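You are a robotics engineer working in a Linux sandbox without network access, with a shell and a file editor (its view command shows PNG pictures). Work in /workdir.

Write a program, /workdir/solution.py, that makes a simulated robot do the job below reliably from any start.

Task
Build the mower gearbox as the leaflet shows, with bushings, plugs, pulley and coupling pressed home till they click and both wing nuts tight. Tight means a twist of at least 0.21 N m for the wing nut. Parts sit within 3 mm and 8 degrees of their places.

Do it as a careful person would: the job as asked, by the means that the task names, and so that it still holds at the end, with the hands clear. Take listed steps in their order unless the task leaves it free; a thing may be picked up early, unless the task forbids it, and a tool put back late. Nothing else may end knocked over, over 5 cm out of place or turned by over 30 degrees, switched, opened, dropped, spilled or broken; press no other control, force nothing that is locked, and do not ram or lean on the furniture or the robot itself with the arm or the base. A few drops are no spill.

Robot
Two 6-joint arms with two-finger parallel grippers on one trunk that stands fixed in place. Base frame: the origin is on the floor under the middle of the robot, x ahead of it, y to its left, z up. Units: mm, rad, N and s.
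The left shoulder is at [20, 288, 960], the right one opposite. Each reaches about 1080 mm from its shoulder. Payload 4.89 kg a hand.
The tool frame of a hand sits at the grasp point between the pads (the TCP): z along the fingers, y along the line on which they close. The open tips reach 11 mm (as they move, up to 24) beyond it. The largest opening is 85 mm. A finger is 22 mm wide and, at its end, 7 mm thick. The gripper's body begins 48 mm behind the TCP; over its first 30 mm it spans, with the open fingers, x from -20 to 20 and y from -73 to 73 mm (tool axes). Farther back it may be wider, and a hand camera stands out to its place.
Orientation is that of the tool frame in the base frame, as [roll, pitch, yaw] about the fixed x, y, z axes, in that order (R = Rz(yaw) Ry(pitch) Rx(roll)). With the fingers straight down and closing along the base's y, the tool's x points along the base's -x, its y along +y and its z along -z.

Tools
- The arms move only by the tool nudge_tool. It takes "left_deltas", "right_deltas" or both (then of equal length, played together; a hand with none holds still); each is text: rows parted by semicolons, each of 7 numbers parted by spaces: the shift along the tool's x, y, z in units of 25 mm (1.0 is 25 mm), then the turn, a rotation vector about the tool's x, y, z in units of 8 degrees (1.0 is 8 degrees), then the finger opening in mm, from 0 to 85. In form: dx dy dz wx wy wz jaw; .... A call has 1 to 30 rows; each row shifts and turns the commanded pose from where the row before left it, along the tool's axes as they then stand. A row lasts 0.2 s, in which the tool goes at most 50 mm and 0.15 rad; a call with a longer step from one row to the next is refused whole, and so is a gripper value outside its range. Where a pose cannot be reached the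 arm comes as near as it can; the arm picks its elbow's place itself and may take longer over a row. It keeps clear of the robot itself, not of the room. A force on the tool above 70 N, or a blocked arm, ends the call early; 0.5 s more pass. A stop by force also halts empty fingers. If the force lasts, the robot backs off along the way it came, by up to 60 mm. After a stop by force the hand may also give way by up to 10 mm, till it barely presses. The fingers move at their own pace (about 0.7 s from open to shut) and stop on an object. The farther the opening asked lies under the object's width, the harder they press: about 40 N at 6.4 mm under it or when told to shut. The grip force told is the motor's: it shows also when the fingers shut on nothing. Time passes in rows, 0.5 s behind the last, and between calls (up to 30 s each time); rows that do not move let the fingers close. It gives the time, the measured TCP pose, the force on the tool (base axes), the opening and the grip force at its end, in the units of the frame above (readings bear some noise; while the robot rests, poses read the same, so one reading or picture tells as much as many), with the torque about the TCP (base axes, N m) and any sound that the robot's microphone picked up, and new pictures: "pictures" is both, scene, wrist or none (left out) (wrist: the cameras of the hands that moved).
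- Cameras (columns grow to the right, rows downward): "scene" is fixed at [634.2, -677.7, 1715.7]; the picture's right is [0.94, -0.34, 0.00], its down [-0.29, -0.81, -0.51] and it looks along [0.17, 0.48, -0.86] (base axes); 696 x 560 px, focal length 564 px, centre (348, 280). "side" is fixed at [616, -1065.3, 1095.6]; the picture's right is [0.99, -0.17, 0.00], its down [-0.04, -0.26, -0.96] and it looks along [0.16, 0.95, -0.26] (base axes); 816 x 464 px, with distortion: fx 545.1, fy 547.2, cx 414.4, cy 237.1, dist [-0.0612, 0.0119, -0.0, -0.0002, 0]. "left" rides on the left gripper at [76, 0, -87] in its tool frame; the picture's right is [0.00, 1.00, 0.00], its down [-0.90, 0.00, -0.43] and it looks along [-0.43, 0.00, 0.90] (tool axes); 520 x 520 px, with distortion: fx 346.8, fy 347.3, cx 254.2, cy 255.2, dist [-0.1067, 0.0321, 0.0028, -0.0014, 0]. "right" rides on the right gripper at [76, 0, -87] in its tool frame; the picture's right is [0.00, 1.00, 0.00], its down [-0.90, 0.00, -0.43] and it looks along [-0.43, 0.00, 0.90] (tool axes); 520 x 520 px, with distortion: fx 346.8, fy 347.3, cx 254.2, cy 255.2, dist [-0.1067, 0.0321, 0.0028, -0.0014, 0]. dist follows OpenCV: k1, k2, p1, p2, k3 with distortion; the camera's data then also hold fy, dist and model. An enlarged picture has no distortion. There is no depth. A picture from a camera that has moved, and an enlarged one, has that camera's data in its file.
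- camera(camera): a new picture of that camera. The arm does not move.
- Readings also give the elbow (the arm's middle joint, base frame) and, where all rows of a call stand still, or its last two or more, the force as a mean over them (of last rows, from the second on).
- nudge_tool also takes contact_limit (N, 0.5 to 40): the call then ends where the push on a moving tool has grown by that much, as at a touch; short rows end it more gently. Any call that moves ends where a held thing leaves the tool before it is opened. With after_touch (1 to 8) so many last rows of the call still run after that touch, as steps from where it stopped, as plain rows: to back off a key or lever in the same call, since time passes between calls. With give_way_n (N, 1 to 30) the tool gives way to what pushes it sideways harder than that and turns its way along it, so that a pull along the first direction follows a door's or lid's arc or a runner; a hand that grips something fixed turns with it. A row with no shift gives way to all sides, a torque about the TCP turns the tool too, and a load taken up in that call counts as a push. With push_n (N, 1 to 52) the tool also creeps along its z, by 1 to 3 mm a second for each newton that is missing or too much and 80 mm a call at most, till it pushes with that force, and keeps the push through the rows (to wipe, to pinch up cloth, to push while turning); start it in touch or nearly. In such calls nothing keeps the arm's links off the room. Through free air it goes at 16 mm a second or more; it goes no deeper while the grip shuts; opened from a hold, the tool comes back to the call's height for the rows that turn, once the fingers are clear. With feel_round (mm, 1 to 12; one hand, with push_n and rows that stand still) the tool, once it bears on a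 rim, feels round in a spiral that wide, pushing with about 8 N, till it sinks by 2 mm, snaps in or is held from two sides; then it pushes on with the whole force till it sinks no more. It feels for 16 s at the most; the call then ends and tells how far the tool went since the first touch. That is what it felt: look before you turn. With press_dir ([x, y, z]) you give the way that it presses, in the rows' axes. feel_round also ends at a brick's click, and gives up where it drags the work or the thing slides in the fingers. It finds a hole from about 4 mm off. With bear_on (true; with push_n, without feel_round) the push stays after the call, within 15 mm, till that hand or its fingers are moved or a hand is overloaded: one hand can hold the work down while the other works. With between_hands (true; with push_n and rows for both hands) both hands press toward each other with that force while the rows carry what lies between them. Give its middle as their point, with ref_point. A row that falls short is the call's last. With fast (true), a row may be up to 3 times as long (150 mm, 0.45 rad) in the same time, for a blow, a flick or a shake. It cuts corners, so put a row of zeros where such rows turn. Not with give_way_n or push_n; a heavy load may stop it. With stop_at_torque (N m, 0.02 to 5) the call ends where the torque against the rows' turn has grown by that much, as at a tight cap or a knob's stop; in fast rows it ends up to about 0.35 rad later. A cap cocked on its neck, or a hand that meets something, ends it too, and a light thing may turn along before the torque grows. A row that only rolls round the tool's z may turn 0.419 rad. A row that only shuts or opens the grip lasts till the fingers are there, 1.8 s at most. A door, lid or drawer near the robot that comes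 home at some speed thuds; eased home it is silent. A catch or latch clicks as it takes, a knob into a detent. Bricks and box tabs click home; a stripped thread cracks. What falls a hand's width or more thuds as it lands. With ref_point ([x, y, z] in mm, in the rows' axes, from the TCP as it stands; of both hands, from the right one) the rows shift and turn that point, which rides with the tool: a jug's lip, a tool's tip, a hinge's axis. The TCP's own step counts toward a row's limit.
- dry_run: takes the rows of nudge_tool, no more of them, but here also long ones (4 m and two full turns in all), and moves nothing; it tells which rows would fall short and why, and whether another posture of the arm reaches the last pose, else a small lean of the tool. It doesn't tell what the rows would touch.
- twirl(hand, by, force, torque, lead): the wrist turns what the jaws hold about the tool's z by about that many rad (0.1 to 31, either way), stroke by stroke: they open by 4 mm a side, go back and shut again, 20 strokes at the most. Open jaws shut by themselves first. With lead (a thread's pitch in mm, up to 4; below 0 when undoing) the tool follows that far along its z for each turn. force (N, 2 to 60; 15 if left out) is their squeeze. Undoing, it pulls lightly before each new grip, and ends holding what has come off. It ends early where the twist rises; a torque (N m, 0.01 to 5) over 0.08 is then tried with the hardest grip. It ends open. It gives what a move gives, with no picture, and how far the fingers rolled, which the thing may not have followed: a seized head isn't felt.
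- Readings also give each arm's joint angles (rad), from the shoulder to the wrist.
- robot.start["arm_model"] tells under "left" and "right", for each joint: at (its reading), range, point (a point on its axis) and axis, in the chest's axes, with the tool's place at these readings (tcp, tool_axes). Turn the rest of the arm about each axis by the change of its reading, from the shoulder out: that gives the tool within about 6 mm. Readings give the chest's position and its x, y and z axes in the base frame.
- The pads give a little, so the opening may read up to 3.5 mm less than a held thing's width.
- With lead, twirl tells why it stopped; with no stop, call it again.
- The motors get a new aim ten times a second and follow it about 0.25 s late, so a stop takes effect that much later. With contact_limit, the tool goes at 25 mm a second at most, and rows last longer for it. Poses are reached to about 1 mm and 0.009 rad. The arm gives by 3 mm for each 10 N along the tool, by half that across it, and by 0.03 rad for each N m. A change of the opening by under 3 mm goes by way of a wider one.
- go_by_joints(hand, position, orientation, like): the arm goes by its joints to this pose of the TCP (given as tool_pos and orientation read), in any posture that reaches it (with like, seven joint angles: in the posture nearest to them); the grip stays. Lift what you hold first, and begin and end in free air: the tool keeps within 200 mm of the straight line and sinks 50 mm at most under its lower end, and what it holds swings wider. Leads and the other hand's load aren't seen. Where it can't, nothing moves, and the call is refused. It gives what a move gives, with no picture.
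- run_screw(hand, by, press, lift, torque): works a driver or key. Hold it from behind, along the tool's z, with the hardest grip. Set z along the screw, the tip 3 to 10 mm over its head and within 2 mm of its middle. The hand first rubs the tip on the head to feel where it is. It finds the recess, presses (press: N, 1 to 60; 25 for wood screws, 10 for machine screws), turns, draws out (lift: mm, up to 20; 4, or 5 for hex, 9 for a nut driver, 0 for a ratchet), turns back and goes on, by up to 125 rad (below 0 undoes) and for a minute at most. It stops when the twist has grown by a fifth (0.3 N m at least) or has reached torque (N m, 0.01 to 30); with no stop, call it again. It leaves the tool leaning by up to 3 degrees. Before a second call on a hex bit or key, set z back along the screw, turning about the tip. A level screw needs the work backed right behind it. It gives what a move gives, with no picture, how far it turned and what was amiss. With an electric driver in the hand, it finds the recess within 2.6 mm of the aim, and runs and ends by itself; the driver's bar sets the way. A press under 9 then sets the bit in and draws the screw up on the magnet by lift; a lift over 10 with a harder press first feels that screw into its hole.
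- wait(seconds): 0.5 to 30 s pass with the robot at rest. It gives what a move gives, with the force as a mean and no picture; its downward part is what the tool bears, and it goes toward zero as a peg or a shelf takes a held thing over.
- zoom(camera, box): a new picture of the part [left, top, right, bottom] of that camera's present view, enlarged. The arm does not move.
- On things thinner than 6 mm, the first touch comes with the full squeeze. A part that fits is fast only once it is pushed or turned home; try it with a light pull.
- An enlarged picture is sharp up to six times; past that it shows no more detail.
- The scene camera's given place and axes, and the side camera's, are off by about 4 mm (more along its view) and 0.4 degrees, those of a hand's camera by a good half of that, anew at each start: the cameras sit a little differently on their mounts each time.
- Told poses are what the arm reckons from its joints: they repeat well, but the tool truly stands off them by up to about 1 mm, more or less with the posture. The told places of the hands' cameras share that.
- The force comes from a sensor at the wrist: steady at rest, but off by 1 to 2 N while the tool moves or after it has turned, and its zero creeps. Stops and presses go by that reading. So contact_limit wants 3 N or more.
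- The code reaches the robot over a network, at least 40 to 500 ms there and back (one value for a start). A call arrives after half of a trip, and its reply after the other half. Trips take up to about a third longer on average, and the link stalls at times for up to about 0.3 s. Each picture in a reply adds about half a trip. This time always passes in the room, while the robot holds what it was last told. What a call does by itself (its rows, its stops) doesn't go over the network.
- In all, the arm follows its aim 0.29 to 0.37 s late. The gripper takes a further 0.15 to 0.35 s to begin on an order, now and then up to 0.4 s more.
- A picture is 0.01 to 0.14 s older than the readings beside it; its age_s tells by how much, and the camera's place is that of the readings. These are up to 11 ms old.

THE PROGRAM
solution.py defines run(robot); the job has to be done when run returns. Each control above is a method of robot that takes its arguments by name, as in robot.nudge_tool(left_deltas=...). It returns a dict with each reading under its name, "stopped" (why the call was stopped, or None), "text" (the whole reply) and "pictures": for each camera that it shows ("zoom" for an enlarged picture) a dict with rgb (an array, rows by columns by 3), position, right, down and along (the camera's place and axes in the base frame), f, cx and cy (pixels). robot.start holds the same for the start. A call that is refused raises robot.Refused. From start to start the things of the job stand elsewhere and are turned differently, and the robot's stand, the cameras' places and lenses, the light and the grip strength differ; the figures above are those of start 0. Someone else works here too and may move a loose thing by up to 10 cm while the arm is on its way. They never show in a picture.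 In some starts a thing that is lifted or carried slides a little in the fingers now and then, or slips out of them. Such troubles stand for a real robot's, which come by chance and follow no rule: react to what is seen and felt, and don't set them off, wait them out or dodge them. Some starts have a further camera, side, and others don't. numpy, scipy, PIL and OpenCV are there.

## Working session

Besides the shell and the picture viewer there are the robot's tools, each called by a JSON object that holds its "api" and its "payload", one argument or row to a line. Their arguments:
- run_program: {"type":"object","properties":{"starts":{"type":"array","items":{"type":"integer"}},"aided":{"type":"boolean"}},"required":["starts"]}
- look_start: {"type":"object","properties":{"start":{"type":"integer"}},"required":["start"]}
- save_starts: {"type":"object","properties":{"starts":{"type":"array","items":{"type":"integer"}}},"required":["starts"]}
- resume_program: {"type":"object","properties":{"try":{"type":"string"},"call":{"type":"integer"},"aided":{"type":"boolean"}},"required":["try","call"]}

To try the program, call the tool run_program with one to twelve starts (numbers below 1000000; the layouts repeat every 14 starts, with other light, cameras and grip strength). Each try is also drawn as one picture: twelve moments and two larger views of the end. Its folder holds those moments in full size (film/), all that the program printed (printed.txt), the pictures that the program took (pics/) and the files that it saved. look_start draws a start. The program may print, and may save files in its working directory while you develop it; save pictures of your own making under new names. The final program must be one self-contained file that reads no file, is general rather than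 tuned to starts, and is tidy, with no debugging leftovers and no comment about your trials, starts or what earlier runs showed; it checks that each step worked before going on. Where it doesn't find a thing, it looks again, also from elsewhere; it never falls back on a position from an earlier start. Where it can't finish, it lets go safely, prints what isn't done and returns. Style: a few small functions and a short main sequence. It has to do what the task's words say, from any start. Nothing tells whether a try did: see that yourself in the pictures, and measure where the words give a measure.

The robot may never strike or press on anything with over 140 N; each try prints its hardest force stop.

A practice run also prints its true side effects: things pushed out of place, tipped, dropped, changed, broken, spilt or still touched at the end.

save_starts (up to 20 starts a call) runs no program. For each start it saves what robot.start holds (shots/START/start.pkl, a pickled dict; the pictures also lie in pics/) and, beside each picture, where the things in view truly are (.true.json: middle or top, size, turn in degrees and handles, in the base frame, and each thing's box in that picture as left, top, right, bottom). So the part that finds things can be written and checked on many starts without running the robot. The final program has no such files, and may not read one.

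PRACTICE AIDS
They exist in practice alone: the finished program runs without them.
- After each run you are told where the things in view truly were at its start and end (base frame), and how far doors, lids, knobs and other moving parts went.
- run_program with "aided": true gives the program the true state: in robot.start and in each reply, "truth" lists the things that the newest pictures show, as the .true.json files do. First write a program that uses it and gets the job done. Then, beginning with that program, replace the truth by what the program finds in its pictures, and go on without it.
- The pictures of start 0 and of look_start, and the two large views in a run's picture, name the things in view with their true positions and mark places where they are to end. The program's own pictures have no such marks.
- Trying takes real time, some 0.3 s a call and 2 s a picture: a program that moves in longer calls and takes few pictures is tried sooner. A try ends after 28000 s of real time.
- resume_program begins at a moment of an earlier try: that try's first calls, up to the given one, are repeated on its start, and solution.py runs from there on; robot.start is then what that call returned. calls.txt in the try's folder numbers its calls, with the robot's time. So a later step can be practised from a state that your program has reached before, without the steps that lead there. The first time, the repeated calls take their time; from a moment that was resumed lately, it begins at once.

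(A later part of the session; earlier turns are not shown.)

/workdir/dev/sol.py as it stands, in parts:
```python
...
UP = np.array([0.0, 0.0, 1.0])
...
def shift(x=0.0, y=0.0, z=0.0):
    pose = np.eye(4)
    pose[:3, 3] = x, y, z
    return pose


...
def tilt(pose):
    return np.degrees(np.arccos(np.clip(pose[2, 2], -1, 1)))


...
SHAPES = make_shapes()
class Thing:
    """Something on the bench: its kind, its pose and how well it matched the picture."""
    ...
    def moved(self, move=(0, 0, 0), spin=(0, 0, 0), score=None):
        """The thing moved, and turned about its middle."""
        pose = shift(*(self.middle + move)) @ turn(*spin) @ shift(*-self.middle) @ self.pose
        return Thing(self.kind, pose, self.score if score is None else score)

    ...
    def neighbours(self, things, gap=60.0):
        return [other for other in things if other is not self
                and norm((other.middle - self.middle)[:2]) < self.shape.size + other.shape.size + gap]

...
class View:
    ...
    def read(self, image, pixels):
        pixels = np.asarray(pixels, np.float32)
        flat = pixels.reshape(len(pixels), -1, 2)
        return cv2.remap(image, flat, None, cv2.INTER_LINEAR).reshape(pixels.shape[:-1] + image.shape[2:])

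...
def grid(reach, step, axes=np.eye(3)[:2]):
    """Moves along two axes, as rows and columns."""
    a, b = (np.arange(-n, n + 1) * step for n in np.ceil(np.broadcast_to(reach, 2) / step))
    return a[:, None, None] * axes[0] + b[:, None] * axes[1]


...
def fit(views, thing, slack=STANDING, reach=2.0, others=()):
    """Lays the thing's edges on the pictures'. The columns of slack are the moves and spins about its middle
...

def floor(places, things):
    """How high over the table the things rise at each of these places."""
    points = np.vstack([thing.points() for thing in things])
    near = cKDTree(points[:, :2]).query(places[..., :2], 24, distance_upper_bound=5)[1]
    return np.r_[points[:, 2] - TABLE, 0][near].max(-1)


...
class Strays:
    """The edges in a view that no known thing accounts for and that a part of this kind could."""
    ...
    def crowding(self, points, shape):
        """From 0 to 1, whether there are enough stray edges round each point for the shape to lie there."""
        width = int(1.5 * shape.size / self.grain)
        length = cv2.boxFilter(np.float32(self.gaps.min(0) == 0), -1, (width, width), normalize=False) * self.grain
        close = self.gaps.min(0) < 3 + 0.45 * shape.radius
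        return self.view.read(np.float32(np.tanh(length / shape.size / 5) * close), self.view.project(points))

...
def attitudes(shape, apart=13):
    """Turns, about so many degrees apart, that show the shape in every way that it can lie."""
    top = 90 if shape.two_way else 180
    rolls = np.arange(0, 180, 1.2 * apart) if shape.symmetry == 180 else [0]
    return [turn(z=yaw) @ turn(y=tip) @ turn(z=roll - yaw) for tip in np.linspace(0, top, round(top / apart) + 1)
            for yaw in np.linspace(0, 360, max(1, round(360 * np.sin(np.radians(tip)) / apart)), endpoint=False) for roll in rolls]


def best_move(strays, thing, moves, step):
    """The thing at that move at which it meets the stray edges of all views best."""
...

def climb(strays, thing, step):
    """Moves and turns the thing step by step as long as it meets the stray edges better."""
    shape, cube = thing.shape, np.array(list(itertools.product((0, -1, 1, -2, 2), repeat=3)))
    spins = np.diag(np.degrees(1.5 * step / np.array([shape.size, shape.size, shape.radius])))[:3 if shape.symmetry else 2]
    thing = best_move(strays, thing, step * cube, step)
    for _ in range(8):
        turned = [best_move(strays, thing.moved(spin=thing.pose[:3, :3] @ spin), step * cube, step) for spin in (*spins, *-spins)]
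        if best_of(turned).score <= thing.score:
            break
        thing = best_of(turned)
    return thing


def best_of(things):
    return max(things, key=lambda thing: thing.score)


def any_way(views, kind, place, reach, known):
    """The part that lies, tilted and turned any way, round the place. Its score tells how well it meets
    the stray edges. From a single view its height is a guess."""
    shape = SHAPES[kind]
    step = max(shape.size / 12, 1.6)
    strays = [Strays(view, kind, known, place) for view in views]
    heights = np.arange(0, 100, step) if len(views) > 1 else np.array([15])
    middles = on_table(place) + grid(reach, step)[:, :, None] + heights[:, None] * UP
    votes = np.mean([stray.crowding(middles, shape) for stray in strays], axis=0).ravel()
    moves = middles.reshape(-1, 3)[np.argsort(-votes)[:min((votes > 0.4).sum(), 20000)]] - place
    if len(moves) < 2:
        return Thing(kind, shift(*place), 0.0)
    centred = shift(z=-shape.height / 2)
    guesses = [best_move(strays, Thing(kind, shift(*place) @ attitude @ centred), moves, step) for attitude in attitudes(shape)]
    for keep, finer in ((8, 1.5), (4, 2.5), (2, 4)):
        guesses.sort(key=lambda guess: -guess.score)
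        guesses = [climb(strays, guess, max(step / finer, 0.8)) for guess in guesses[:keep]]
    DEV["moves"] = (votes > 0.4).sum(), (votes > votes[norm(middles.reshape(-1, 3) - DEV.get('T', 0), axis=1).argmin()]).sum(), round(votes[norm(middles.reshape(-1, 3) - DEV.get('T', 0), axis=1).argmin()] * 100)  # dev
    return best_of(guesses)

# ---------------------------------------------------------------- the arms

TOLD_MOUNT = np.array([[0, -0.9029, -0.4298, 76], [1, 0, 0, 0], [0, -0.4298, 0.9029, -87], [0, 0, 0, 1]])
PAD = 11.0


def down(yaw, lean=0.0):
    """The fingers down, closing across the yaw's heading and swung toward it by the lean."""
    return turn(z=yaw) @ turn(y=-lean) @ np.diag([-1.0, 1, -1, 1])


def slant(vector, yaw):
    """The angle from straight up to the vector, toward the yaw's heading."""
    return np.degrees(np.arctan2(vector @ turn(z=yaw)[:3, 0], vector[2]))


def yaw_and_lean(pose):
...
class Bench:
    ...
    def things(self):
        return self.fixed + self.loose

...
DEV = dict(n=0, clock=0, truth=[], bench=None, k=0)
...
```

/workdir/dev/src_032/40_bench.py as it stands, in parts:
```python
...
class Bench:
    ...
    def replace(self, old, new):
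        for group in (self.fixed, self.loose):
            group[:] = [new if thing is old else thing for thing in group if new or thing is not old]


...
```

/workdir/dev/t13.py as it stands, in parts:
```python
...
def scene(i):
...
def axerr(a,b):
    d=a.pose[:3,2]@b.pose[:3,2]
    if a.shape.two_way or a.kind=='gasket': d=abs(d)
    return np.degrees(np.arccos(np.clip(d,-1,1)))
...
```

```bash
cd /workdir/dev/src; cat 60_work.py 90_dev.py
```

```text
# ---------------------------------------------------------------- handling

def twists(thing, pivot, moves, spins):
    """Slack for fit(): these moves, and these spins about the pivot."""
    swung = [np.r_[np.cross(np.radians(spin), thing.middle - pivot), spin] for spin in spins]
    return np.array([np.r_[move, 0, 0, 0] for move in moves] + swung).T


def round_about(thing, margin):
    return (thing.points()[:, None] + margin * np.vstack([np.eye(3), -np.eye(3)])).reshape(-1, 3)


def look_closely(bench, plan, thing):
    """Takes the open hand over the thing. Returns the thing as it shows from there, or None if it is gone."""
    bench.hover(plan.arm, plan.grip, plan.width + 2 * plan.spare, 40)
    view = plan.arm.look(round_about(thing, 16))
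    swing = thing.period / 2 if thing.period <= 90 else np.degrees(6 / max(thing.span, 15))
    slack = STANDING if thing.period < 360 else np.c_[np.diag([5, 5, 0.3, 1, 1, 10]), np.r_[0, 0, 0, 10 * thing.pose[:3, 2]]]
    found = locate(view, thing, 12, swing, slack, thing.neighbours(bench.things))
    say("close", found, found.middle - thing.middle, show=(view, found))  # dev
    if found.score < SEEN - 0.05:
        bench.forget(thing)
        return None
    bench.loose[bench.loose.index(thing)] = found
    bench.last_seen.pop(thing.kind, None)
    return found


def pick(plan):
    """Goes down from over the part and grips it. Returns whether it is held."""
    arm = plan.arm
    on_the_table = headroom(plan.grip, hand_boxes(plan.width, plan.width, 0), np.zeros((1, 3))) < 1
    arm.go(shift(z=arm.pose[2, 3] - plan.grip[2, 3]) @ plan.grip)
    arm.go(shift(z=-1.2 * on_the_table) @ plan.grip, 5.0, contact_limit=10)
    if arm.pose[2, 3] < plan.grip[2, 3] + 2.5:
        arm.grip(0)
    say("picked", arm.width, plan.width, (arm.pose - plan.grip)[:3, 3])  # dev
    if arm.jaw == 0 and 3 < arm.width < plan.width + 7:
        across = arm.pose[:3, 1]
        arm.hold(plan.part.moved(across * (across @ (arm.pose - plan.grip)[:3, 3])))
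        return True
    arm.grip(min(max(plan.width, arm.width) + 2 * plan.spare, 85))
    arm.rise(50)
    return False


def best_guess(view, guesses, moves, doubt=0.0, others=()):
    """Of all these things at all these moves, the one that matches best, less the doubt about each."""
    scores = np.array([scan(view, guess, moves, 0.8, others) for guess in guesses]) - doubt
    k, m = np.unravel_index(scores.argmax(), scores.shape)
    return guesses[k].moved(moves[m])


def see_held(arm, view, others=(), height_known=False):
    """Measures how the part lies in the fingers. It may have slid along the pads or turned on them."""
    part, across = arm.load, arm.pose[:3, 1]
    pivot, axis, ahead = carried(arm.pose, UP * 18), part.pose[:3, 2], np.cross(across, UP)
    toothed = 0 < part.shape.symmetry <= 90
    rolls = np.arange(-0.5, 0.5, 1 / 30 if part.kind == "gear" else 1 / 6) * part.shape.symmetry if toothed else [0]

    def settle(guess, rise, swing):
        slack = twists(guess, pivot, (1.2 * ahead, 0.7 * across, rise * UP), (swing * across, 0.7 * ahead, 5 * axis))
        return fit([view], guess, slack, 1.5, others)

    moves = grid(1.6, 0.8, (ahead, across)).reshape(-1, 3)
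    rolled = best_guess(view, [part.moved(spin=roll * axis) for roll in rolls], moves, 0.02 * norm(moves, axis=1), others)
    steady = settle(rolled, 0.3, 1.5)
    angles, moves = np.arange(-16, 17, 2), grid((8, 0 if height_known else 16), 0.8, (ahead, UP)).reshape(-1, 3)
    swung = [Thing(part.kind, shift(*pivot) @ turn(*angle * across) @ shift(*-pivot) @ rolled.pose) for angle in angles]
    doubt = 0.008 * np.abs(angles)[:, None] + 0.015 * np.abs(moves @ ahead) + 0.004 * np.abs(moves[:, 2])
    slid = settle(best_guess(view, swung, moves, doubt, others), 0.3 if height_known else 3, 2)
    found = slid if slid.score > steady.score + 0.04 else steady
    say("SLID" if found is slid else "held", "steady %.2f" % steady.score, steady.middle - part.middle, "tilt %.1f" % tilt(steady.pose),  # dev
        "slid %.2f" % slid.score, slid.middle - part.middle, "tilt %.1f" % tilt(slid.pose), show=(view, found))  # dev
    if found.score > 0.25:
        arm.hold(found)


def stood_at(part, foot, yaw=None, period=360):
    """The part's pose upright on this foot, turned to the yaw (give or take periods) if one is given."""
    lean = np.cross(part.pose[:3, 2], UP)
    pose = turn(*unit(lean) * tilt(part.pose)) @ shift(*-part.pose[:3, 3]) @ part.pose
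    spin = 0 if yaw is None else wrapped(yaw - heading(pose[:3, 0]), period)
    return shift(*foot) @ turn(z=spin) @ pose


def set_down(bench, arm, goal, drop):
    """Puts the held part on the table; the goal is the hand's pose for that."""
    bench.travel(arm, shift(z=14) @ goal)
    see_held(arm, arm.look(round_about(arm.load, 10)))
    if tilt(arm.load.pose) < 25:
        arm.carry(stood_at(arm.load, arm.load.pose[:3, 3]))
    arm.sink(arm.load.points()[:, 2].min() - TABLE - drop, 5, 2.0)
    part = arm.load
    bench.loose.append(part.moved(UP * (TABLE - part.points()[:, 2].min())))
    bench.ghosts.clear()
    say("set down", part)  # dev
    arm.let_go()


def empty_hand(bench):
    """Sets down what the hand may still hold, on a free spot, and lifts it clear."""
    arm = bench.busy
    if arm.held:
        arm.grip(0)
        lean, tops, boxes = yaw_and_lean(arm.pose)[1], bench.tops(), hand_boxes(arm.width, arm.width + 8, 2)
        goals = [goal for spot in free_spots(bench, arm.load)
                 for goal in end_poses(arm.load, arm.pose, lean, Target(spot, 0, None, 0, 0))]
        set_down(bench, arm, max(goals, key=lambda goal: (arm.reaches(goal, 60), min(headroom(goal, boxes, tops), 0))), -1)
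    arm.rise(np.clip(TABLE + 180 - arm.pose[2, 3], 0, 60))


def is_over(arm, pose):
    return norm((arm.pose - pose)[:2, 3]) < 13 and norm(turn_between(arm.pose, pose)) < 14


def fetch(bench, kind, seat):
    """Gets a part of this kind into a hand that can put it on the seat. Returns the plan for that."""
    for _ in range(14):
        if bench.missing(kind):
            search(bench, kind)
        parts = [thing for thing in bench.loose if thing.kind == kind]
        if not parts:
            raise Trouble(f"no {kind} was found")
        thing = min(parts, key=lambda part: norm(part.middle - seat.point))
        thing = look_closely(bench, plan_for(bench, thing, seat), thing)
        plan = thing and plan_for(bench, thing, seat)
        if not plan or not is_over(plan.arm, plan.grip):
            continue
        if not pick(plan):
            bench.forget(thing)
            continue
        bench.loose.remove(thing)
        if plan.target is seat:
            return plan
        set_down(bench, plan.arm, plan.goal, plan.drop)
    raise Trouble(f"the {kind} could not be picked up")


# ---------------------------------------------------------------- assembly

# A seat lies so far along the base from its middle (away from the yellow label), so far across, so high.
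Step = namedtuple("Step", "kind along across height")
H1, H2, H3, H4 = (hole[0, 3] for hole in HOLES)
COVER = Step("cover", 0, 0, 41.5)
STEPS = [*(Step("bushing", hole, 0, 16) for hole in (H1, H2, H3, H4)),
         Step("pinion", H1, 0, 16), Step("pin", H2, 0, 16), Step("pin", H3, 0, 16),
         Step("gear", H2, 0, 37), Step("spacer", H3, 0, 37),
         Step("gear", H3, 0, 48),
         Step("spacer", H2, 0, 58), Step("output", H4, 0, 16),
         Step("gasket", 0, 0, 40), COVER,
         Step("nut", 0, -STUD, 75.5), Step("nut", 0, STUD, 75.5),
         Step("plug", H2, 0, 83.5), Step("plug", H3, 0, 83.5), Step("pulley", H1, 0, 79.3), Step("coupling", H4, 0, 79.3)]
SEATED = 2.2
LIGHT_PRESS = 7.0
TIGHT = 0.42  # N m at the wrist: twice what the leaflet asks, as the sensor's zero creeps


def frame_of(bench, step):
    """The thing whose holes or studs set the step's seat."""
    base = bench.fixtures["base"]
    if COVER not in bench.built or step.kind in ("cover", "nut"):
        return base
    cover = bench.built[COVER]
    return Thing("cover", stood_at(cover, np.r_[cover.pose[:2, 3], TABLE + COVER.height], heading(base.pose[:3, 0])))


def seat_in(frame, step):
    seat = frame.pose @ shift(step.along, step.across)
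    seat[2, 3] = TABLE + step.height
    return seat


def height_over_seat(part, step):
    return part.pose[2, 3] - TABLE - step.height


def wanted_yaw(bench, step, seat):
    """The yaw that the part must have, and its period; a wheel's teeth must fall between its mate's."""
    if step.kind in ("gasket", "cover"):
        return heading(seat[:3, 0]), 180
    if step.kind in ("gear", "output"):
        mate = [thing for thing in bench.fixed if thing.kind in ("pinion", "gear")][-1]
        way = heading(seat[:3, 3] - mate.middle)
        return way + 180 - 18 * (heading(mate.pose[:3, 0]) - way) / 30, 18
    return None, 360


def align(bench, arm, step, height_known=False):
    """Brings the held part down to just over its seat's mouth, looking at both together on the way."""
    frame, mouth = frame_of(bench, step), TABLE + HANDLING[step.kind].mouth
    near = [thing for thing in frame.neighbours(bench.built.values(), 0) if thing.kind != frame.kind]
    for gap in (8, 4.5, 2):
        foot = np.r_[seat_in(frame, step)[:2, 3], min(mouth, TABLE + 75)]
        view = arm.look(np.vstack([round_about(arm.load, 8), square(foot, 28)]))
        see_held(arm, view, arm.load.neighbours(bench.fixed, 0), height_known)
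        seen = fit([view], frame, np.diag([0.6, 0.6, 0.02, 0.001, 0.001, 0.1]), 1.5, [arm.load] + near)
        seat = seat_in(seen, step)
        goal = stood_at(arm.load, np.r_[seat[:2, 3], mouth + gap], *wanted_yaw(bench, step, seat))
        say("align", "frame %.2f" % seen.score, seen.middle - frame.middle, "move", (goal - arm.load.pose)[:3, 3], turn_between(arm.load.pose, goal), show=(view, seen))  # dev
        arm.carry(goal)


def insert(bench, plan, step):
    """Lowers the held part into its seat. Where it sticks, each touch lets it centre itself a little;
    then it feels round, and then it is drawn back and aimed anew. Teeth on teeth are turned apart."""
    arm, how = plan.arm, HANDLING[step.kind]
    mouth = how.mouth - step.height
    bench.travel(arm, shift(z=mouth + 14) @ plan.goal)
    align(bench, arm, step)
    for attempt in range(15):
        arm.sink(height_over_seat(arm.load, step) - plan.drop, 7)
        over = height_over_seat(arm.load, step)
        say("sunk", over, arm.force)  # dev
        if over < how.high:
            return
        if step.kind in ("gear", "output") and over < 14:
            arm.rise(2.5)
            arm.carry(arm.load.moved(spin=UP * 3.5 * (attempt % 7 + 1) * (-1) ** attempt).pose)
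        elif attempt % 5 == 2:
            arm.send([[0] * 6 + [arm.jaw]] * 3, push_n=7, feel_round=3, press_dir=list(-arm.pose[2, :3]))
        elif attempt % 5 == 3:
            at_mouth = abs(over - mouth) < 6
            if at_mouth:
                arm.hold(arm.load.moved(UP * (mouth - 0.5 - over)))
            arm.rise(mouth + 12 - height_over_seat(arm.load, step))
            align(bench, arm, step, at_mouth)
    raise Mishap(f"the {step.kind} does not go in")


def place(bench, step):
    """Fetches the step's part and leaves it on its seat."""
    how, seat = HANDLING[step.kind], seat_in(frame_of(bench, step), step)
    facings = heading(seat[:3, 0]) + np.array([0, 180]) if step.kind in ("gasket", "cover") else None
    plan = fetch(bench, step.kind, Target(seat[:3, 3], 0, facings, how.low, how.high))
    insert(bench, plan, step)
    bench.built[step] = Thing(step.kind, stood_at(plan.arm.load, seat[:3, 3]))
    plan.arm.let_go()


def see_on_seat(bench, step, view):
    """How high, and turned which way, the step's part shows over its seat in this view."""
    part = bench.built[step]
    others = part.neighbours(bench.fixed, 0)
    part = part.moved(-UP * height_over_seat(part, step))
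    period = part.period if part.period < 180 or part.kind == "nut" else 0
    turns = [part.moved(spin=UP * yaw) for yaw in np.arange(-period / 2, period / 2 + 0.1, 3)]
    moves = np.arange(-1.5, HANDLING[step.kind].mouth - step.height + 2, 0.75)[:, None] * UP
    guess = best_guess(view, turns, moves, 0.004 * np.minimum(moves[:, 2], 20), others)
    found = fit([view], guess, np.diag([0.1, 0.1, 2, 0.2, 0.2, 3]), 1.5, others)
    say("inspect", found, found.middle - part.middle, show=(view, found))  # dev
    return found


def inspect(bench, step, within):
    """Whether the step's part shows within this height of its seat; if it does not, other sides are looked from."""
    arm, part = bench.busy, bench.built[step]
    top = carried(part.pose, UP * part.shape.height)
    arm.rise(max(0, top[2] + 42 - arm.pose[2, 3]))
    first = arm.look(np.vstack([part.points() - 4 * UP, part.points() + 14 * UP, square(top, 20)]))
    best = Thing(step.kind, part.pose, 0.0)
    for view in itertools.chain([first], (look_at(bench, top, 200, part.shape.size + 25, yaw) for yaw in (0, 60))):
        seen = see_on_seat(bench, step, view) if view else best
        if seen.score > max(0.3, best.score - 0.1):
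            bench.built[step] = best = seen
            if height_over_seat(seen, step) < within:
                return True
    if not best.score:
        bench.last_seen[step.kind] = bench.built.pop(step).middle
        raise Mishap(f"the {step.kind} is not on its seat")
    return False


def over_top(bench, top, gap):
    """An arm and a pose in which its fingertips, this far apart, rest on the point and have room."""
    tops = bench.tops()
    tops = tops[norm(tops[:, :2] - top[:2], axis=1) > 26]
    arms = sorted(bench.arms, key=lambda arm: arm is not bench.busy)
    for lean, arm, more in itertools.product((0, 8, 16, 24), arms, (0, 30, -30, 60, -60, 90, -90, 135, -135, 180)):
        pose = shift(*top) @ down(yaw_and_lean(arm.pose)[0] + more, lean) @ shift(-PAD * (lean > 0), 0, -tip_depth(gap))
        if arm.reaches(pose, 60) and headroom(pose, hand_boxes(gap, gap, 2), tops) > 2:
            return arm, pose
    raise Trouble("the fingers cannot get there to press")


def press(bench, step, force):
    """Presses on the step's part with the fingertips, again as long as it gives."""
    part, gap = bench.built[step], HANDLING[step.kind].gap
    high = height_over_seat(part, step)
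    arm, pose = over_top(bench, carried(part.pose, UP * (part.shape.height - high)), gap)
    bench.hover(arm, shift(z=high) @ pose, gap, 10)
    arm.go(shift(z=high + 4) @ pose, 5.0, contact_limit=6)
    for _ in range(4):
        before = arm.pose[2, 3]
        arm.go(shift(z=-2 - force / 1.75) @ pose, 2.0, contact_limit=force)
        say("pressed", step.kind, force, (arm.pose - pose)[:3, 3], arm.force, bench.sounds["snap"] - bench.sounds["pop"])  # dev
        if not pose[2, 3] + 1.5 < arm.pose[2, 3] < before - 0.5:
            break
    arm.rise(45)


def all_clicked(bench):
    """Whether as many parts have snapped in, less those that have popped out, as are meant to."""
    return bench.sounds["snap"] - bench.sounds["pop"] >= sum(HANDLING[step.kind].press > 0 for step in bench.built)


def press_home(bench, step):
    """Presses the step's part until it clicks, and lightly on each hole's stack while something has popped out."""
    stacks = {other.along: other for other in bench.built if other.kind not in ("pin", "gasket", "cover", "nut")}
    covered = ("gear", "spacer") if COVER in bench.built else ()
    for harder in (1, 1.3, 1.6):
        if HANDLING[step.kind].press:
            press(bench, step, harder * HANDLING[step.kind].press)
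        for other in sorted(stacks.values(), key=lambda other: abs(other.along - step.along)):
            if other.kind not in covered and not all_clicked(bench):
                press(bench, other, harder * LIGHT_PRESS)
        if all_clicked(bench):
            return


def turn_nut(arm):
    """Turns the gripped nut by half a turn or until it is tight. Returns the angle, and whether it is."""
    start, zero = arm.bearing(arm.pose)[3], arm.torque[2]
    if not arm.roll(min(180, arm.posture(arm.pose)[2] + 150), 15.1, stop_at_torque=0.2, push_n=2):
        for count in range(12):
            if arm.torque[2] - zero > TIGHT or count > 3 and arm.torque[2] - zero < 0.15 or arm.posture(arm.pose)[2] < -168:
                break
            arm.roll(4, 5)
    angle, twist = start - arm.bearing(arm.pose)[3], arm.torque[2] - zero
    say("stroke", angle, "twist %.2f" % twist, arm.force)  # dev
    return angle, twist > TIGHT


def tighten(bench, step):
    """Runs the wing nut down its stud, grip by grip, until it is tight."""
    for stroke in range(26):
        nut = bench.built[step]
        poses = [shift(*nut.pose[:3, 3] + UP * (2.5 + tip_depth(14))) @ down(heading(nut.pose[:3, 0]) + half) for half in (0, 180)]
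        arm = max(bench.arms, key=lambda arm: arm.posture(poses[0])[0])
        pose = max(poses, key=lambda pose: (arm.reaches(pose), arm.posture(pose)[2]))
        if stroke == 0:
            bench.hover(arm, pose, 24, 21)
        else:
            arm.rise(21)
            arm.roll(arm.bearing(arm.pose)[3] - arm.bearing(pose)[3], 23)
            arm.go(shift(z=21) @ pose)
        arm.go(pose, 12.0)
        arm.grip(0)
        if abs(arm.width - 14) > 3:
            arm.grip(24)
            raise Mishap("the wing nut was not gripped")
        angle, tight = turn_nut(arm)
        foot = nut.pose[:3, 3] - UP * np.clip(height_over_seat(nut, step), 0, angle / 360)
        bench.built[step] = Thing("nut", stood_at(nut, foot, yaw_and_lean(arm.pose)[0]))
        arm.grip(24)
        if tight:
            return
    raise Mishap("the wing nut does not get tight")


def make_fast(bench, step):
    """Tightens or presses the placed part as it needs, and checks it. One that stays high is to be taken again."""
    if step.kind == "nut":
        if inspect(bench, step, 10):
            tighten(bench, step)
    elif HANDLING[step.kind].press:
        inspect(bench, step, 25)
        press_home(bench, step)
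    elif step.kind != "gasket" and not inspect(bench, step, SEATED):
        press(bench, step, LIGHT_PRESS)
    if not inspect(bench, step, SEATED):
        bench.loose.append(bench.built.pop(step))
        raise Mishap(f"the {step.kind} does not go down on its seat")
    bench.built[step] = bench.built[step].moved(-UP * height_over_seat(bench.built[step], step))
    if not all_clicked(bench) and not HANDLING[step.kind].press:
        press_home(bench, step)
    if not all_clicked(bench):
        raise Trouble("a pressed part does not click home")


def note_loss(bench, step, part):
    """A part that has left the fingers right over its seat may well be on it; else it has to be searched for."""
    seat = seat_in(frame_of(bench, step), step)
    bench.ghosts.clear()
    bench.last_seen[part.kind] = part.middle
    if norm((part.pose - seat)[:2, 3]) < 4:
        bench.built[step] = Thing(part.kind, stood_at(part, seat[:3, 3]))


def install(bench, step):
    """Does one step of the leaflet, and does it over where it goes wrong."""
    say("STEP", step.kind)  # dev
    for attempt in range(8):
        try:
            if attempt:
                empty_hand(bench)
            if step not in bench.built:
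                place(bench, step)
            return make_fast(bench, step)
        except Lost as lost:
            say("LOST", lost.part)  # dev
            note_loss(bench, step, lost.part)
        except Mishap as mishap:
            print(f"Trying again: {mishap}.")
    raise Trouble(f"the {step.kind} could not be seated")


def stand_clear(bench):
    """Leaves the hands empty and away from the table."""
    with contextlib.suppress(Lost):
        empty_hand(bench)
    bench.travel(bench.busy, bench.busy.home, 85)


def run(robot):
    bench, to_do = Bench(robot), list(STEPS)
    dev_start(bench)  # dev
    try:
        survey(bench)
        dev_survey(bench)  # dev
        while to_do:
            install(bench, to_do[0])
            dev_after(bench, to_do[0])  # dev
            del to_do[0]
    except (Trouble, robot.Refused) as trouble:
        print(f"Stopped: {trouble}. Not done: {', '.join(step.kind for step in to_do)}.")
    dev_end(bench)  # dev
    with contextlib.suppress(Trouble, robot.Refused):
        stand_clear(bench)


# ---------------------------------------------------------------- dev
import pickle, time
DEV = dict(n=0, clock=0, truth=[], bench=None, k=0)
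np.set_printoptions(precision=2, suppress=True, linewidth=200)


def log(arm, reply):
    DEV["clock"] = reply["clock"]
    if reply["stopped"] and "changed by as much" not in reply["stopped"] and "torque grew" not in reply["stopped"]:
        print("   stop:", reply["stopped"][:150], arm.pose[:3, 3], "w", arm.width)
    for line in reply["text"].splitlines():
        if line.startswith("heard"): print("   ", line)


def keep_view(arm, view, reply):
    DEV["n"] += 1; view.n = DEV["n"]; DEV["truth"] = reply.get("truth") or []
    rec = dict(T=view.pose, tool=arm.pose, side=arm.side, width=arm.width, white=view.white, f=view.f, lens=view.lens, truth=DEV["truth"],
               png=cv2.imencode(".png", view.rgb)[1], held=arm.held and (arm.held.kind, arm.held.pose),
               fixed=[(t.kind, t.pose) for t in DEV["bench"].fixed], loose=[(t.kind, t.pose) for t in DEV["bench"].loose])
    pickle.dump(rec, open("v%03d.pkl" % view.n, "wb"))


def brief(x):
    if isinstance(x, Thing): return "%s(%.1f %.1f %.1f y%.0f t%.0f s%.2f)" % (x.kind, *x.pose[:3, 3], heading(x.pose[:3, 0]), tilt(x.pose), x.score)
    if isinstance(x, float): return "%.1f" % x
    if isinstance(x, np.ndarray): return "[" + " ".join("%.1f" % v for v in x.ravel()) + "]"
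    if isinstance(x, tuple): return "(" + " ".join(map(brief, x)) + ")"
    return str(x)


def say(*words, show=None):
    print("%4.0f" % DEV["clock"], *map(brief, words), "v%d" % show[0].n if show else "")
    if show:
        with open("shown.pkl", "ab") as f: pickle.dump((words[0], show[0].n, show[1].kind, show[1].pose, show[1].score), f)


def dev_start(bench):
    DEV["bench"] = bench


def dev_survey(bench):
    say("survey", *[t for t in bench.things], "cpu %.0f" % time.process_time())



def dev_after(bench, step):
    if step.kind == "nut" and step.across > 0:
        global turn_nut
        def probe(arm):
            zero = arm.torque[2]; out = []
            for _ in range(14):
                arm.roll(3, 5); out.append("%.2f" % (arm.torque[2] - zero))
                if arm.torque[2] - zero > 0.5: break
            say("first nut again", *out); return 0, True
        keep, turn_nut = turn_nut, probe
        try: tighten(bench, step._replace(across=-STUD))
        except Mishap as e: say("probe failed", e)
        turn_nut = keep


def dev_end(bench):
    import resource; say("END", dict(bench.sounds), "cpu %.0f" % time.process_time(), "rss", resource.getrusage(0).ru_maxrss // 1024)
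```

```bash
cd /workdir/dev; cat cases.py t13.py t18.py inject.py collect.py view.py; cat mock.py
```

```text
from view import *
TN={'pinion':'pinion shaft','output':'output gear shaft','pin':'axle pin','gear':'double gear','gasket':'fiber gasket','cover':'gearbox cover'}
def cases():
    out=[]
    for s in range(300,308):
        r=f'034_start{s}'
        for l in open(rundir(r)+'/printed.txt'):
            w=l.replace('[','').replace(']','').split()
            if len(w)>9 and w[1]=='CASE': out.append(dict(r=r,kind=w[2],a=int(w[3]),b=int(w[4]),c=np.array(w[5:8],float),yaw=float(w[8]),tilt=float(w[9])))
    return out
def truth_in(v,c):
    T=[t for t in v.d['truth'] if t['name']==TN[c['kind']]]
    return min(T,key=lambda t:norm(np.array(t['centre'])-c['c'])) if T else None
if __name__=='__main__':
    C=cases(); ims=[];lab=[]
    for i,c in enumerate(C):
        if c['kind'] not in sys.argv[1:]: continue
        tr=[truth_in(getview(c['r'],n),c) for n in range(c['a'],c['b']+1)]
        drift=[round(norm(np.array(t['centre'])-c['c'])) if t else None for t in tr]
        v=getview(c['r'],c['b']); ims.append(v.rgb[::-1,::-1].copy()); lab.append(f"{i} {c['kind']} t{c['tilt']:.0f} {drift}")
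    mont(ims,8,'/workdir/pics/m.png',250,lab); print(len(C))
from cases import *
import time,cProfile,pstats
C=cases(); L=pickle.load(open('labels.pkl','rb'))
def scene(i):
    c=C[i]; V=[getview(c['r'],n) for n in range(c['a'],c['b']+1)]
    known=V[0].fixed+V[0].loose
    for j in range(i):
        if C[j]['r']==c['r'] and L[j] is not None:
            t=truth_in(V[0],C[j])
            if t is None or norm(np.array(t['centre'])-C[j]['c'])<3: known.append(Thing(C[j]['kind'],L[j]))
    v=V[0]; d=v.pose[:3,:3]@np.linalg.solve(v.lens,[260,260,1]); cell=v.eye+d*(TABLE-v.eye[2])/d[2]
    return V[:-1],V[-1],known,cell,Thing(c['kind'],L[i])
def axerr(a,b):
    d=a.pose[:3,2]@b.pose[:3,2]
    if a.shape.two_way or a.kind=='gasket': d=abs(d)
    return np.degrees(np.arccos(np.clip(d,-1,1)))
if __name__=='__main__':
    V,close,known,cell,T=scene(35)
    M=grid(135,3).reshape(-1,3)
    p=cProfile.Profile(); p.enable()
    for k in range(100): scan(V[0],T.moved(spin=UP*k),M,3)
    p.disable(); pstats.Stats(p).sort_stats('cumtime').print_stats(14)
    # the cover's inside
    V,close,known,cell,T=scene(55)
    for u in ((298,250),): pass
    for d in (28,29,30,31,32):
        import sol
        s=Shape(SHAPES['cover'].solids+[Solid(None,ring(31.5,1.5*PITCH),-1,d)],3.0,180); SHAPES['c2']=s
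        print(d,fit([close]+V,Thing('c2',T.pose),np.diag([.7,.7,.7,1,1,3]),2).score)
from t13 import *
from multiprocessing import Pool
def work(i):
    if L[i] is None: return
    V,close,known,cell,T=scene(i); k=T.kind
    t0=time.process_time(); DEV['T']=T.middle
    g=any_way(V,k,cell,220 if T.shape.size>50 else 130,known)
    f=fit(V,g,np.diag([1.5,1.5,1.5,3,3,3]),1.5,g.neighbours(known,0))
    e=lambda g:'%.1fmm %.0fdeg'%(norm(g.middle-T.middle),axerr(g,T))
    print(i,k,'t%.0f'%tilt(T.pose),'s%.2f'%g.score,e(g),'fit %.2f'%f.score,e(f),*DEV['moves'],'%.0fs'%(time.process_time()-t0),'BAD' if norm(f.middle-T.middle)>3 or axerr(f,T)>6 else '',flush=True)
if __name__=='__main__':
    Pool(2).map(work,[i for i,c in enumerate(C) if c['kind'] in sys.argv[1:] or str(i) in sys.argv[1:]],1)


# ---- practice only: let go of the load somewhere on the way, to exercise the recovery
RNG = np.random.default_rng(int(abs(time.time() * 1000) % 1e9) + __import__("os").getpid())
plain_send = Arm.send


def drop_rows(rows, k, width):
    rows = [list(r) for r in rows] + [[0] * 7 for _ in range(8)]
    for r in rows[k:k + 5]: r[6] = min(85, width + 16)
    return rows


def dropping_send(self, rows, **options):
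    if self.held and DEV.get("drop") and len(rows) > 8 and not options:
        DEV["drop"] = False
        k = int(len(rows) * RNG.uniform(0.45, 0.85))
        say("DROP", self.held.kind, k, len(rows))
        rows = drop_rows(rows, k, self.width)
    return plain_send(self, rows, **options)


Arm.send = dropping_send


NAMES = {'pinion': 'pinion shaft', 'output': 'output gear shaft', 'pin': 'axle pin', 'gear': 'double gear', 'gasket': 'fiber gasket', 'cover': 'gearbox cover'}


def run(robot):
    bench = Bench(robot); dev_start(bench)
    survey(bench)
    order = list(RNG.permutation(["pin", "pin", "pinion", "output", "gear", "gear"])) + list(RNG.permutation(["gasket", "cover"]))
    fallen = []
    for kind in order:
        try:
            step = [s for s in STEPS if s.kind == kind]; step = step[RNG.integers(len(step))]
            how, seat = HANDLING[kind], seat_in(frame_of(bench, step), step)
            facings = heading(seat[:3, 0]) + np.array([0, 180]) if kind in ("gasket", "cover") else None
            keep = dict(COUNTS); COUNTS[kind] = sum(t.kind == kind for t in bench.loose)
            plan = fetch(bench, kind, Target(seat[:3, 3], 0, facings, how.low, how.high))
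            before = [t for t in DEV["truth"] if t["name"] == NAMES[kind]]
            DEV["drop"] = True
            bench.travel(plan.arm, shift(z=how.mouth - step.height + 14) @ plan.goal)
            print("not dropped"); plan.arm.let_go()
        except Lost as lost:
            look_at(bench, on_table(lost.part.middle), 520, 300)
            others = [t.middle for t in bench.loose if t.kind == kind] + [c for k, c in fallen if k == kind]
            mine = [t for t in DEV["truth"] if t["name"] == NAMES[kind] and all(norm(np.array(t["centre"]) - o) > 15 for o in others)]
            if not mine or mine[0]["centre"][2] < 730:
                say("CASE gone", kind); continue
            c = np.array(mine[0]["centre"]); fallen.append((kind, c))
            big = kind in ("gasket", "cover")
            at = on_table(c + RNG.uniform(-50, 50, 3))
            first = DEV["n"] + 1
            for yaw in (0, 70, -70):
                look_at(bench, at, 520 if big else 420, 300 if big else 143, yaw)
            look_at(bench, c, 260 if big else 180, 130 if big else 60, RNG.uniform(-60, 60))
            say("CASE", kind, first, DEV["n"], c, mine[0]["yaw"], mine[0].get("tilt"))
        except Trouble as e:
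            say("trouble", e)
    for _ in range(30): print()
# view.py RUN tag|a-b [cols] [size]: overlays of logged fits
import sys,glob
from data import *
def rundir(r): return glob.glob(f'/workdir/runs/{r}*')[0]
def getview(r,n):
    d=pickle.load(open(f'{rundir(r)}/v%03d.pkl'%n,'rb'))
    v=View(dict(rgb=cv2.imdecode(d['png'],1),f=d['f'],cx=d['lens'][0,2],cy=d['lens'][1,2]),d['T'],d['white']); v.d=d; v.n=n
    f=hand_boxes(d['width'],d['width'],.5)[:8]; f[:,0,0]=0
    for c in corners(f): v.blot(carried(d['tool'],c))
    v.fixed=[Thing(*t) for t in d['fixed']]; v.loose=[Thing(*t) for t in d['loose']]
    return v
def shown(r):
    out=[]
    try:
        f=open(rundir(r)+'/shown.pkl','rb')
        while 1: out.append(pickle.load(f))
    except (EOFError,FileNotFoundError): return out
if __name__=='__main__':
    r,sel=sys.argv[1:3]; S=shown(r)
    if sel[0].isdigit():
        ns=[n for p in sel.split(',') for n in (range(int(p.split('-')[0]),int(p.split('-')[-1])+1))]
    else: ns=sorted({s[1] for s in S if s[0]==sel})
    ims=[];lab=[]
    for n in ns:
        v=getview(r,n); im=v.rgb.copy(); l=f'{n}'
        for s,col in zip([s for s in S if s[1]==n],((255,0,255),(0,255,255),(0,255,0))):
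            t=Thing(s[2],s[3]); l+=f' {s[0]} {s[4]:.2f}'
            if len(sys.argv)>5: continue
            for u in v.project(carried(t.pose,v.outline(t,[o for o in t.neighbours(v.fixed,0) if norm(o.middle-t.middle)>3 or o.kind!=t.kind] if s[0]!='held' else ())[0])):
                if abs(u).max()<2000: cv2.circle(im,(int(u[0]*8),int(u[1]*8)),9,col,-1,cv2.LINE_AA,3)
        im[v.free==0]=im[v.free==0]//2+40
        ims.append(im[::-1,::-1].copy()); lab.append(l)
    mont(ims,int(sys.argv[3]) if len(sys.argv)>3 else 4,'/workdir/pics/m.png',int(sys.argv[4]) if len(sys.argv)>4 else 400,lab)
# control-flow smoke test with a kinematic stand-in and stubbed vision: mock.py LAYOUT SEED FAULTRATE
import sys,io,contextlib
from data import *
import sol
s,seed,rate=int(sys.argv[1]),int(sys.argv[2]),float(sys.argv[3]); rng=np.random.default_rng(seed)
BIG=pickle.load(open('BIG.pkl','rb')); st=pickle.load(open('../shots/0/start.pkl','rb')); B=BIG[s]
lf=max((B['leaflet'],B['leafletL']),key=lambda p:-abs(p[0,3]-1045))
fix=[Thing('base',B['base']),Thing('rack',B['rack']),Thing('leaflet',lf),Thing('stand',shift(z=-14)@B['gasket'])]
W=[t for t in load(s)['things'] if t.kind not in('cover','gasket','pin')]+[Thing('cover',B['cover']),Thing('gasket',B['gasket'])]
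W+=[Thing('pin',B['rack']@h@shift(z=6)) for h in RACK_HOLES[2:]]
def free(t,near=None,r=60):
    pts=np.vstack([o.points() for o in fix+W if o is not t])
    for k in range(3000):
        p=np.array([rng.uniform(640,1040),rng.uniform(-580,300)]) if near is None else near[:2]+rng.uniform(-1,1,2)*(r+k/10)
        if norm(pts[:,:2]-p,axis=1).min()>t.span+20 and 630<p[0]<1080: return p
def put(t,stance,near=None):
    t.pose=turn(z=rng.uniform(0,360))@stance; p=free(t,near); t.pose=shift(*p-t.middle[:2],TABLE)@t.pose
for k,n in COUNTS.items():
    while sum(t.kind==k for t in W)<n: t=Thing(k,np.eye(4)); put(t,np.eye(4)); W.append(t)
seats={st_:seat_in(fix[0],st_) for st_ in STEPS}; on={}; clicked=set(); turned={}
class R:
    Refused=KeyError
    start=st; clock=0; P={}; held={}; w={'left':85.,'right':85.}
    def __init__(s):
        for a in ('left','right'):
            s.P[a]=campose(st['pictures'][a])@inv(TOLD_MOUNT)
    def reply(s,stop=None,heard='',tq=0):
        r=dict(stopped=stop,text=heard,clock=s.clock)
        for a in s.P:
            r.update({a+'_tool_pos':s.P[a][:3,3]-((campose(st['pictures'][a])@inv(TOLD_MOUNT))[:3,3]-st[a+'_tool_pos'])*0,a+'_orientation':Rotation.from_matrix(s.P[a][:3,:3]).as_euler('xyz'),a+'_grip_width':s.w[a],a+'_torque':[0,0,tq],a+'_contact_force':[0,0,0]})
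        return r
    def seat_of(s,t):
        for k,p in seats.items():
            if k.kind==t.kind and norm((p-t.pose)[:2,3])<3 and t.pose[2,3]>TABLE+10: return k
    def nudge_tool(s,contact_limit=None,stop_at_torque=None,feel_round=None,**kw):
        a='left' if 'left_deltas' in kw else 'right'; rows=np.array([r.split() for r in kw[a+'_deltas'].split(';')],float); heard=''; tq=0
        assert len(rows)<=30 and 0<=rows[:,6].min() and rows[:,6].max()<=85 and (contact_limit is None or .5<=contact_limit<=40)
        for r in rows:
            s.clock+=.2; roll=not r[:5].any()
            assert norm(r[:3])<=2.001 and np.radians(norm(r[3:6])*8)<=(.419 if roll else .15),r
            old=s.P[a]; s.P[a]=old@shift(*r[:3]*25)@turn(*r[3:6]*8); h=s.held.get(a)
            if r[6]==0 and not h and s.w[a]>0:
                s.w[a]=0
                for t in W:
                    if norm(t.middle-s.P[a][:3,3])<110:
                        lo,hi=girth(t,s.P[a]@shift(z=24))
                        if lo<-1.5 and hi>1.5 and not(contact_limit or len(rows)>1):
                            s.held[a]=(t,inv(s.P[a])@t.pose); s.w[a]=hi-lo
                            if t in on and t.kind!='nut': del on[t]
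                            break
            elif r[6]>0:
                s.w[a]=r[6]
                if h:
                    t=s.held.pop(a)[0]; k=s.seat_of(t)
                    if k and t not in on:
                        on[t]=k; t.pose=stood_at(t,seats[k][:3,3]+UP*(6*(t.kind=='nut')+(5 if HANDLING[t.kind].press else 0)))
                        if rng.random()<rate/2 and clicked and len(on)<13: clicked.remove(next(iter(clicked))); heard='heard: pop'; print('  ## pop')
                        if rng.random()<rate/3: t.pose=shift(z=8)@t.pose; print('  ## high')
                    elif not k: t.pose=shift(z=TABLE-t.points()[:,2].min())@t.pose
            elif h:
                t=h[0]
                if t.kind=='nut' and t in on and roll and turned.get(t,0)>=0:
                    turned[t]=turned.get(t,0)+r[5]*8; tq=max(0,turned[t]-2160)*.011; t.pose=nudged(t.pose,-UP*r[5]*8/360,-UP*r[5]*8)
                    if stop_at_torque and tq>stop_at_torque: return s.reply('torque grew',tq=tq)
                    continue
                if t in on: del on[t]; turned[t]=0
                t.pose=s.P[a]@h[1]
                if contact_limit and rng.random()<rate/2: return s.reply('changed by as much')
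                if rng.random()<rate/25:
                    del s.held[a]; s.w[a]=0; S=t.shape.stances if t.kind not in BIG_THINGS else [np.eye(4)]; S=[p for p in S if tilt(p)<135]
                    put(t,S[rng.integers(len(S))],t.middle); print('  ## slip',brief(t)); return s.reply('left')
            if contact_limit and not h and r[2]>0:
                tip=carried(s.P[a],UP*24)
                for t in reversed(list(on)):
                    if norm((tip-t.middle)[:2])<12 and s.w[a]<15 and s.w[a] in(0,13,14) and t.kind not in('pin','gasket') and tip[2]<t.pose[2,3]+t.shape.height and len(rows)>1 and contact_limit!=10.5:
                        t.pose[2,3]=seats[on[t]][2,3]; new=[o for o in on if HANDLING[o.kind].press and on[o].along==on[t].along and o not in clicked]
                        clicked.update(new); s.P[a][2,3]=t.pose[2,3]+t.shape.height+24
                        return s.reply('changed by as much','heard: '+', '.join(['snap']*len(new)))
        return s.reply(None,heard,tq)
    def zoom(s,camera,box):
        T=s.P[camera]@TOLD_MOUNT; s.clock+=1
        assert 0<=min(box) and max(box)<=520,box
        if rng.random()<rate/6:
            c=[t for t in W if t not in on and t.kind not in('pin','gasket') and all(t is not h[0] for h in s.held.values())]
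            t=min(c,key=lambda t:norm(t.middle-T[:3,3]),default=None)
            if t is not None and on and norm(t.middle-s.P[camera][:3,3])<90 and not s.held: put(t,np.eye(4),t.middle); print('  ## moved',brief(t))
        return dict(text='',pictures=dict(zoom=dict(rgb=np.full((40,40,3),200,np.uint8),f=30,cx=20,cy=20,position=T[:3,3],right=T[:3,0],down=T[:3,1],along=T[:3,2])))
def nearest(t,reach):
    c=[o for o in fix+W if o.kind==t.kind and norm((o.middle-t.middle)[:2])<reach and abs(tilt(o.pose)-tilt(t.pose))<20 or o.kind==t.kind and o.shape.two_way and norm(o.middle-t.middle)<3]
    return sorted(c,key=lambda o:norm(o.middle-t.middle))
def _fit(view,t,slack=None,reach=2,others=()):
    c=nearest(t,13)
    if not c: return Thing(t.kind,t.pose,.1)
    return Thing(t.kind,t.pose if c[0].shape.two_way and norm(c[0].middle-t.middle)<1 or t.kind=='cover' and c[0] in on and abs((c[0].pose-t.pose)[2,3])<1 else c[0].pose.copy(),.7)
sol.fit=_fit; sol.locate=lambda view,t,reach,swing=0,slack=None,others=():_fit(view,t)
def _cand(view,t,reach,step,swing,others=(),least=0,upon=()):
    if upon: floor(t.middle+grid(reach,step*5),upon)
    return [Thing(o.kind,o.pose.copy(),.7) for o in nearest(t,reach*1.3) if o not in on and abs(o.pose[2,3]-t.pose[2,3])<25]
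sol.candidates=_cand; sol.scan=lambda view,t,moves,step,others=():np.zeros(len(moves)); sol.adjust_mount=lambda shots,things:(np.eye(4),things)
sol.keep_view=lambda arm,view,reply:None
def _say(*w,show=None):
    if w[0] in('STEP','search','LOST','set down','END') or w[0]=='plan' and (tilt(w[1].pose)>10 or not isinstance(w[-1],str)): print(*map(brief,w))
sol.say=_say; sol.dev_after=lambda *a:None
r=R(); r.start=dict(st,**r.reply()); sol.run(r); print('clock %.0f'%r.clock,len(on),len(clicked))
```

```bash
cd /workdir/dev; python3 - <<'E'
import re
p='src/25_fallen.py'; s=open(p).read()
a=s.index('def climb(')
s=s[:a]+'''def best_of(things):
    return max(things, key=lambda thing: thing.score)


CUBE = np.array(list(itertools.product((0, -1, 1, -2, 2), repeat=3)))


def climb(strays, thing, step):
    """Moves and turns the thing step by step as long as it meets the stray edges better."""
    shape = thing.shape
    spins = np.diag(np.degrees(1.5 * step / np.array([shape.size, shape.size, shape.radius])))[:3 if shape.symmetry else 2]
    thing = best_of(best_move(strays, rolled, step * CUBE, step) for rolled in rolls(thing))
    for _ in range(8):
        turned = best_of(best_move(strays, thing.moved(spin=thing.pose[:3, :3] @ spin), step * CUBE, step) for spin in (*spins, *-spins))
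        if turned.score <= thing.score:
            break
        thing = turned
    return thing


def unlike(things, most):
    """The best few things that differ from each other in place or attitude."""
    def alike(a, b):
        x, _, z = (a.pose[:3, :3] * b.pose[:3, :3]).sum(0)
        return norm(a.middle - b.middle) < a.shape.size / 2 and z > 0.96 and (a.shape.symmetry != 180 or abs(x) > 0.96)

    chosen = []
    for thing in sorted(things, key=lambda thing: -thing.score):
        if len(chosen) < most and not any(alike(thing, other) for other in chosen):
            chosen.append(thing)
    return chosen


def any_way(strays, kind, place, reach):
    """A few guesses at a part that lies round the place, tilted and turned any way and maybe on other things."""
    shape = SHAPES[kind]
    step = max(shape.size / 12, 1.6)
    middles = (place + grid(reach, step)[:, :, None] + np.arange(0, 100, step)[:, None] * UP).reshape(-1, 3)
    votes = np.mean([stray.crowding(middles.reshape(-1, len(grid(reach, step)), 3), shape) for stray in strays], axis=0).ravel()
    moves = middles[np.argsort(-votes)[:min((votes > 0.4).sum(), 20000)]] - place
    DEV["moves"] = (votes > 0.4).sum(), (votes > votes[norm(middles - DEV.get('T', 0), axis=1).argmin()]).sum(), round(votes[norm(middles - DEV.get('T', 0), axis=1).argmin()] * 100)  # dev
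    if len(moves) < 2:
        return []
    centred = shift(z=-shape.height / 2)
    guesses = [best_move(strays, Thing(kind, shift(*place) @ attitude @ centred), moves, step) for attitude in attitudes(shape)]
    for most, finer in ((8, 1.5), (4, 2.5), (3, 4)):
        guesses = [climb(strays, guess, max(step / finer, 0.8)) for guess in unlike(guesses, most)]
    return guesses


ANY_WAY = np.diag([1.5, 1.5, 1.5, 3, 3, 3])


def find_fallen(views, kind, place, reach, known):
    """The parts of this kind that these views show round the place, however they lie."""
    strays = [Strays(view, kind, known, place) for view in views]
    guesses = [(guess, ANY_WAY, 0) for guess in any_way(strays, kind, place, reach)]
    found = []
    for guess, slack, bonus in guesses:
        thing = fit(views, guess, slack, 1.5, guess.neighbours(known, 0))
        thing.parts = thing.score, best_move(strays, thing, 0.5 * CUBE, 1.0).score  # dev
        thing.score = sum(thing.parts) / 2 + bonus
        found.append(thing)
    return found
'''
open(p,'w').write(s)
p='src/20_vision.py'; s=open(p).read()
s=s.replace('''def floor(places''','''def rolls(thing):
    """The thing, and if it has teeth, each way in which they may stand."""
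    count = {"gear": 30, "pinion": 6, "output": 6, "coupling": 6}.get(thing.kind, 1)
    return [thing.moved(spin=thing.pose[:3, 2] * thing.shape.symmetry * (k - count // 2) / count) for k in range(count)]


def floor(places''')
open(p,'w').write(s)
E
sed -i 's/    rolls = np.arange(0, 180, 1.2 \* apart) if shape.symmetry == 180 else \[0\]/    turns = np.arange(0, 180, 1.2 * apart) if shape.symmetry == 180 else [0]/; s/endpoint=False) for roll in rolls\]/endpoint=False) for roll in turns]/' src/25_fallen.py
cat src/[0-9]*.py > sol.py
cat > t18.py <<'E'
from t13 import *
from multiprocessing import Pool
def work(i):
    if L[i] is None: return
    V,close,known,cell,T=scene(i); k=T.kind
    t0=time.process_time(); DEV['T']=T.middle
    F=sorted(find_fallen(V,k,cell,220 if T.shape.size>50 else 130,known),key=lambda f:-f.score)
    e=lambda g:'(%.2f %.2f: %.1fmm %.0fdeg)'%(*g.parts,norm(g.middle-T.middle),axerr(g,T))
    print(i,k,'t%.0f'%tilt(T.pose),*map(e,F[:3]),*DEV['moves'],'%.0fs'%(time.process_time()-t0),'BAD' if not F or norm(F[0].middle-T.middle)>3 or axerr(F[0],T)>6 else '',flush=True)
if __name__=='__main__':
    Pool(2).map(work,[i for i,c in enumerate(C) if c['kind'] in sys.argv[1:] or str(i) in sys.argv[1:]],1)
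E
export OMP_NUM_THREADS=1 OPENBLAS_NUM_THREADS=1; time python3 t18.py gear gasket cover
```

```text
5 gear t0 (0.59 0.53: 0.1mm 0deg) (0.55 0.48: 11.1mm 180deg) (0.18 0.18: 15.1mm 115deg) 121200 253 100 25s 
1 gear t7 (0.62 0.56: 0.2mm 0deg) (0.57 0.57: 11.2mm 180deg) (0.21 0.18: 4.1mm 21deg) 50318 226 100 26s 
6 gasket t25 (0.70 0.49: 0.5mm 0deg) (0.43 0.30: 88.3mm 48deg) (0.24 0.25: 43.5mm 39deg) 6246 172 91 48s 
8 gear t0 (0.59 0.56: 0.3mm 0deg) (0.54 0.53: 11.3mm 180deg) (0.26 0.22: 17.3mm 124deg) 48860 145 100 22s 
13 gear t0 (0.55 0.55: 0.3mm 0deg) (0.49 0.52: 11.3mm 180deg) (0.24 0.28: 13.7mm 154deg) 60286 79 100 21s 
7 cover t0 (0.72 0.60: 0.1mm 0deg) (0.27 0.22: 28.2mm 155deg) (0.21 0.19: 2.2mm 164deg) 17114 141 99 183s 
15 gasket t19 (0.66 0.53: 0.5mm 0deg) (0.29 0.25: 59.9mm 53deg) (0.30 0.23: 47.9mm 54deg) 6037 82 93 43s 
17 gear t0 (0.62 0.55: 0.2mm 0deg) (0.57 0.51: 11.2mm 180deg) (0.24 0.28: 10.3mm 159deg) 40099 125 100 23s 
14 cover t17 (0.69 0.54: 0.3mm 0deg) (0.23 0.15: 14.1mm 175deg) 16815 223 99 174s 
23 gasket t13 (0.73 0.53: 0.6mm 0deg) (0.22 0.17: 40.4mm 77deg) (0.18 0.16: 48.1mm 68deg) 7243 192 92 54s 
28 gear t0 (0.54 0.56: 0.2mm 0deg) (0.48 0.52: 11.2mm 179deg) (0.39 0.45: 94.7mm 118deg) 99706 30 100 22s 
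30 gasket t0 (0.77 0.67: 0.2mm 0deg) (0.43 0.38: 53.5mm 63deg) (0.29 0.19: 39.8mm 64deg) 6618 113 93 46s 
22 cover t26 (0.58 0.42: 0.3mm 0deg) (0.23 0.16: 11.1mm 45deg) (0.21 0.17: 20.1mm 174deg) 14895 327 99 154s 
34 gear t0 (0.50 0.52: 71.6mm 0deg) (0.45 0.50: 72.5mm 179deg) (0.24 0.16: 21.8mm 152deg) 80568 834 99 13s BAD
31 cover t30 (0.64 0.45: 0.3mm 0deg) (0.36 0.36: 133.0mm 153deg) (0.24 0.20: 151.3mm 138deg) 23184 2206 99 131s 
38 cover t5 (0.72 0.55: 0.3mm 0deg) (0.24 0.19: 23.4mm 172deg) (0.21 0.16: 34.2mm 152deg) 13197 212 98 120s 
Still running in the background as job /tmp/bash_jobs.1000/44c3159e944f (pid 6730).
```

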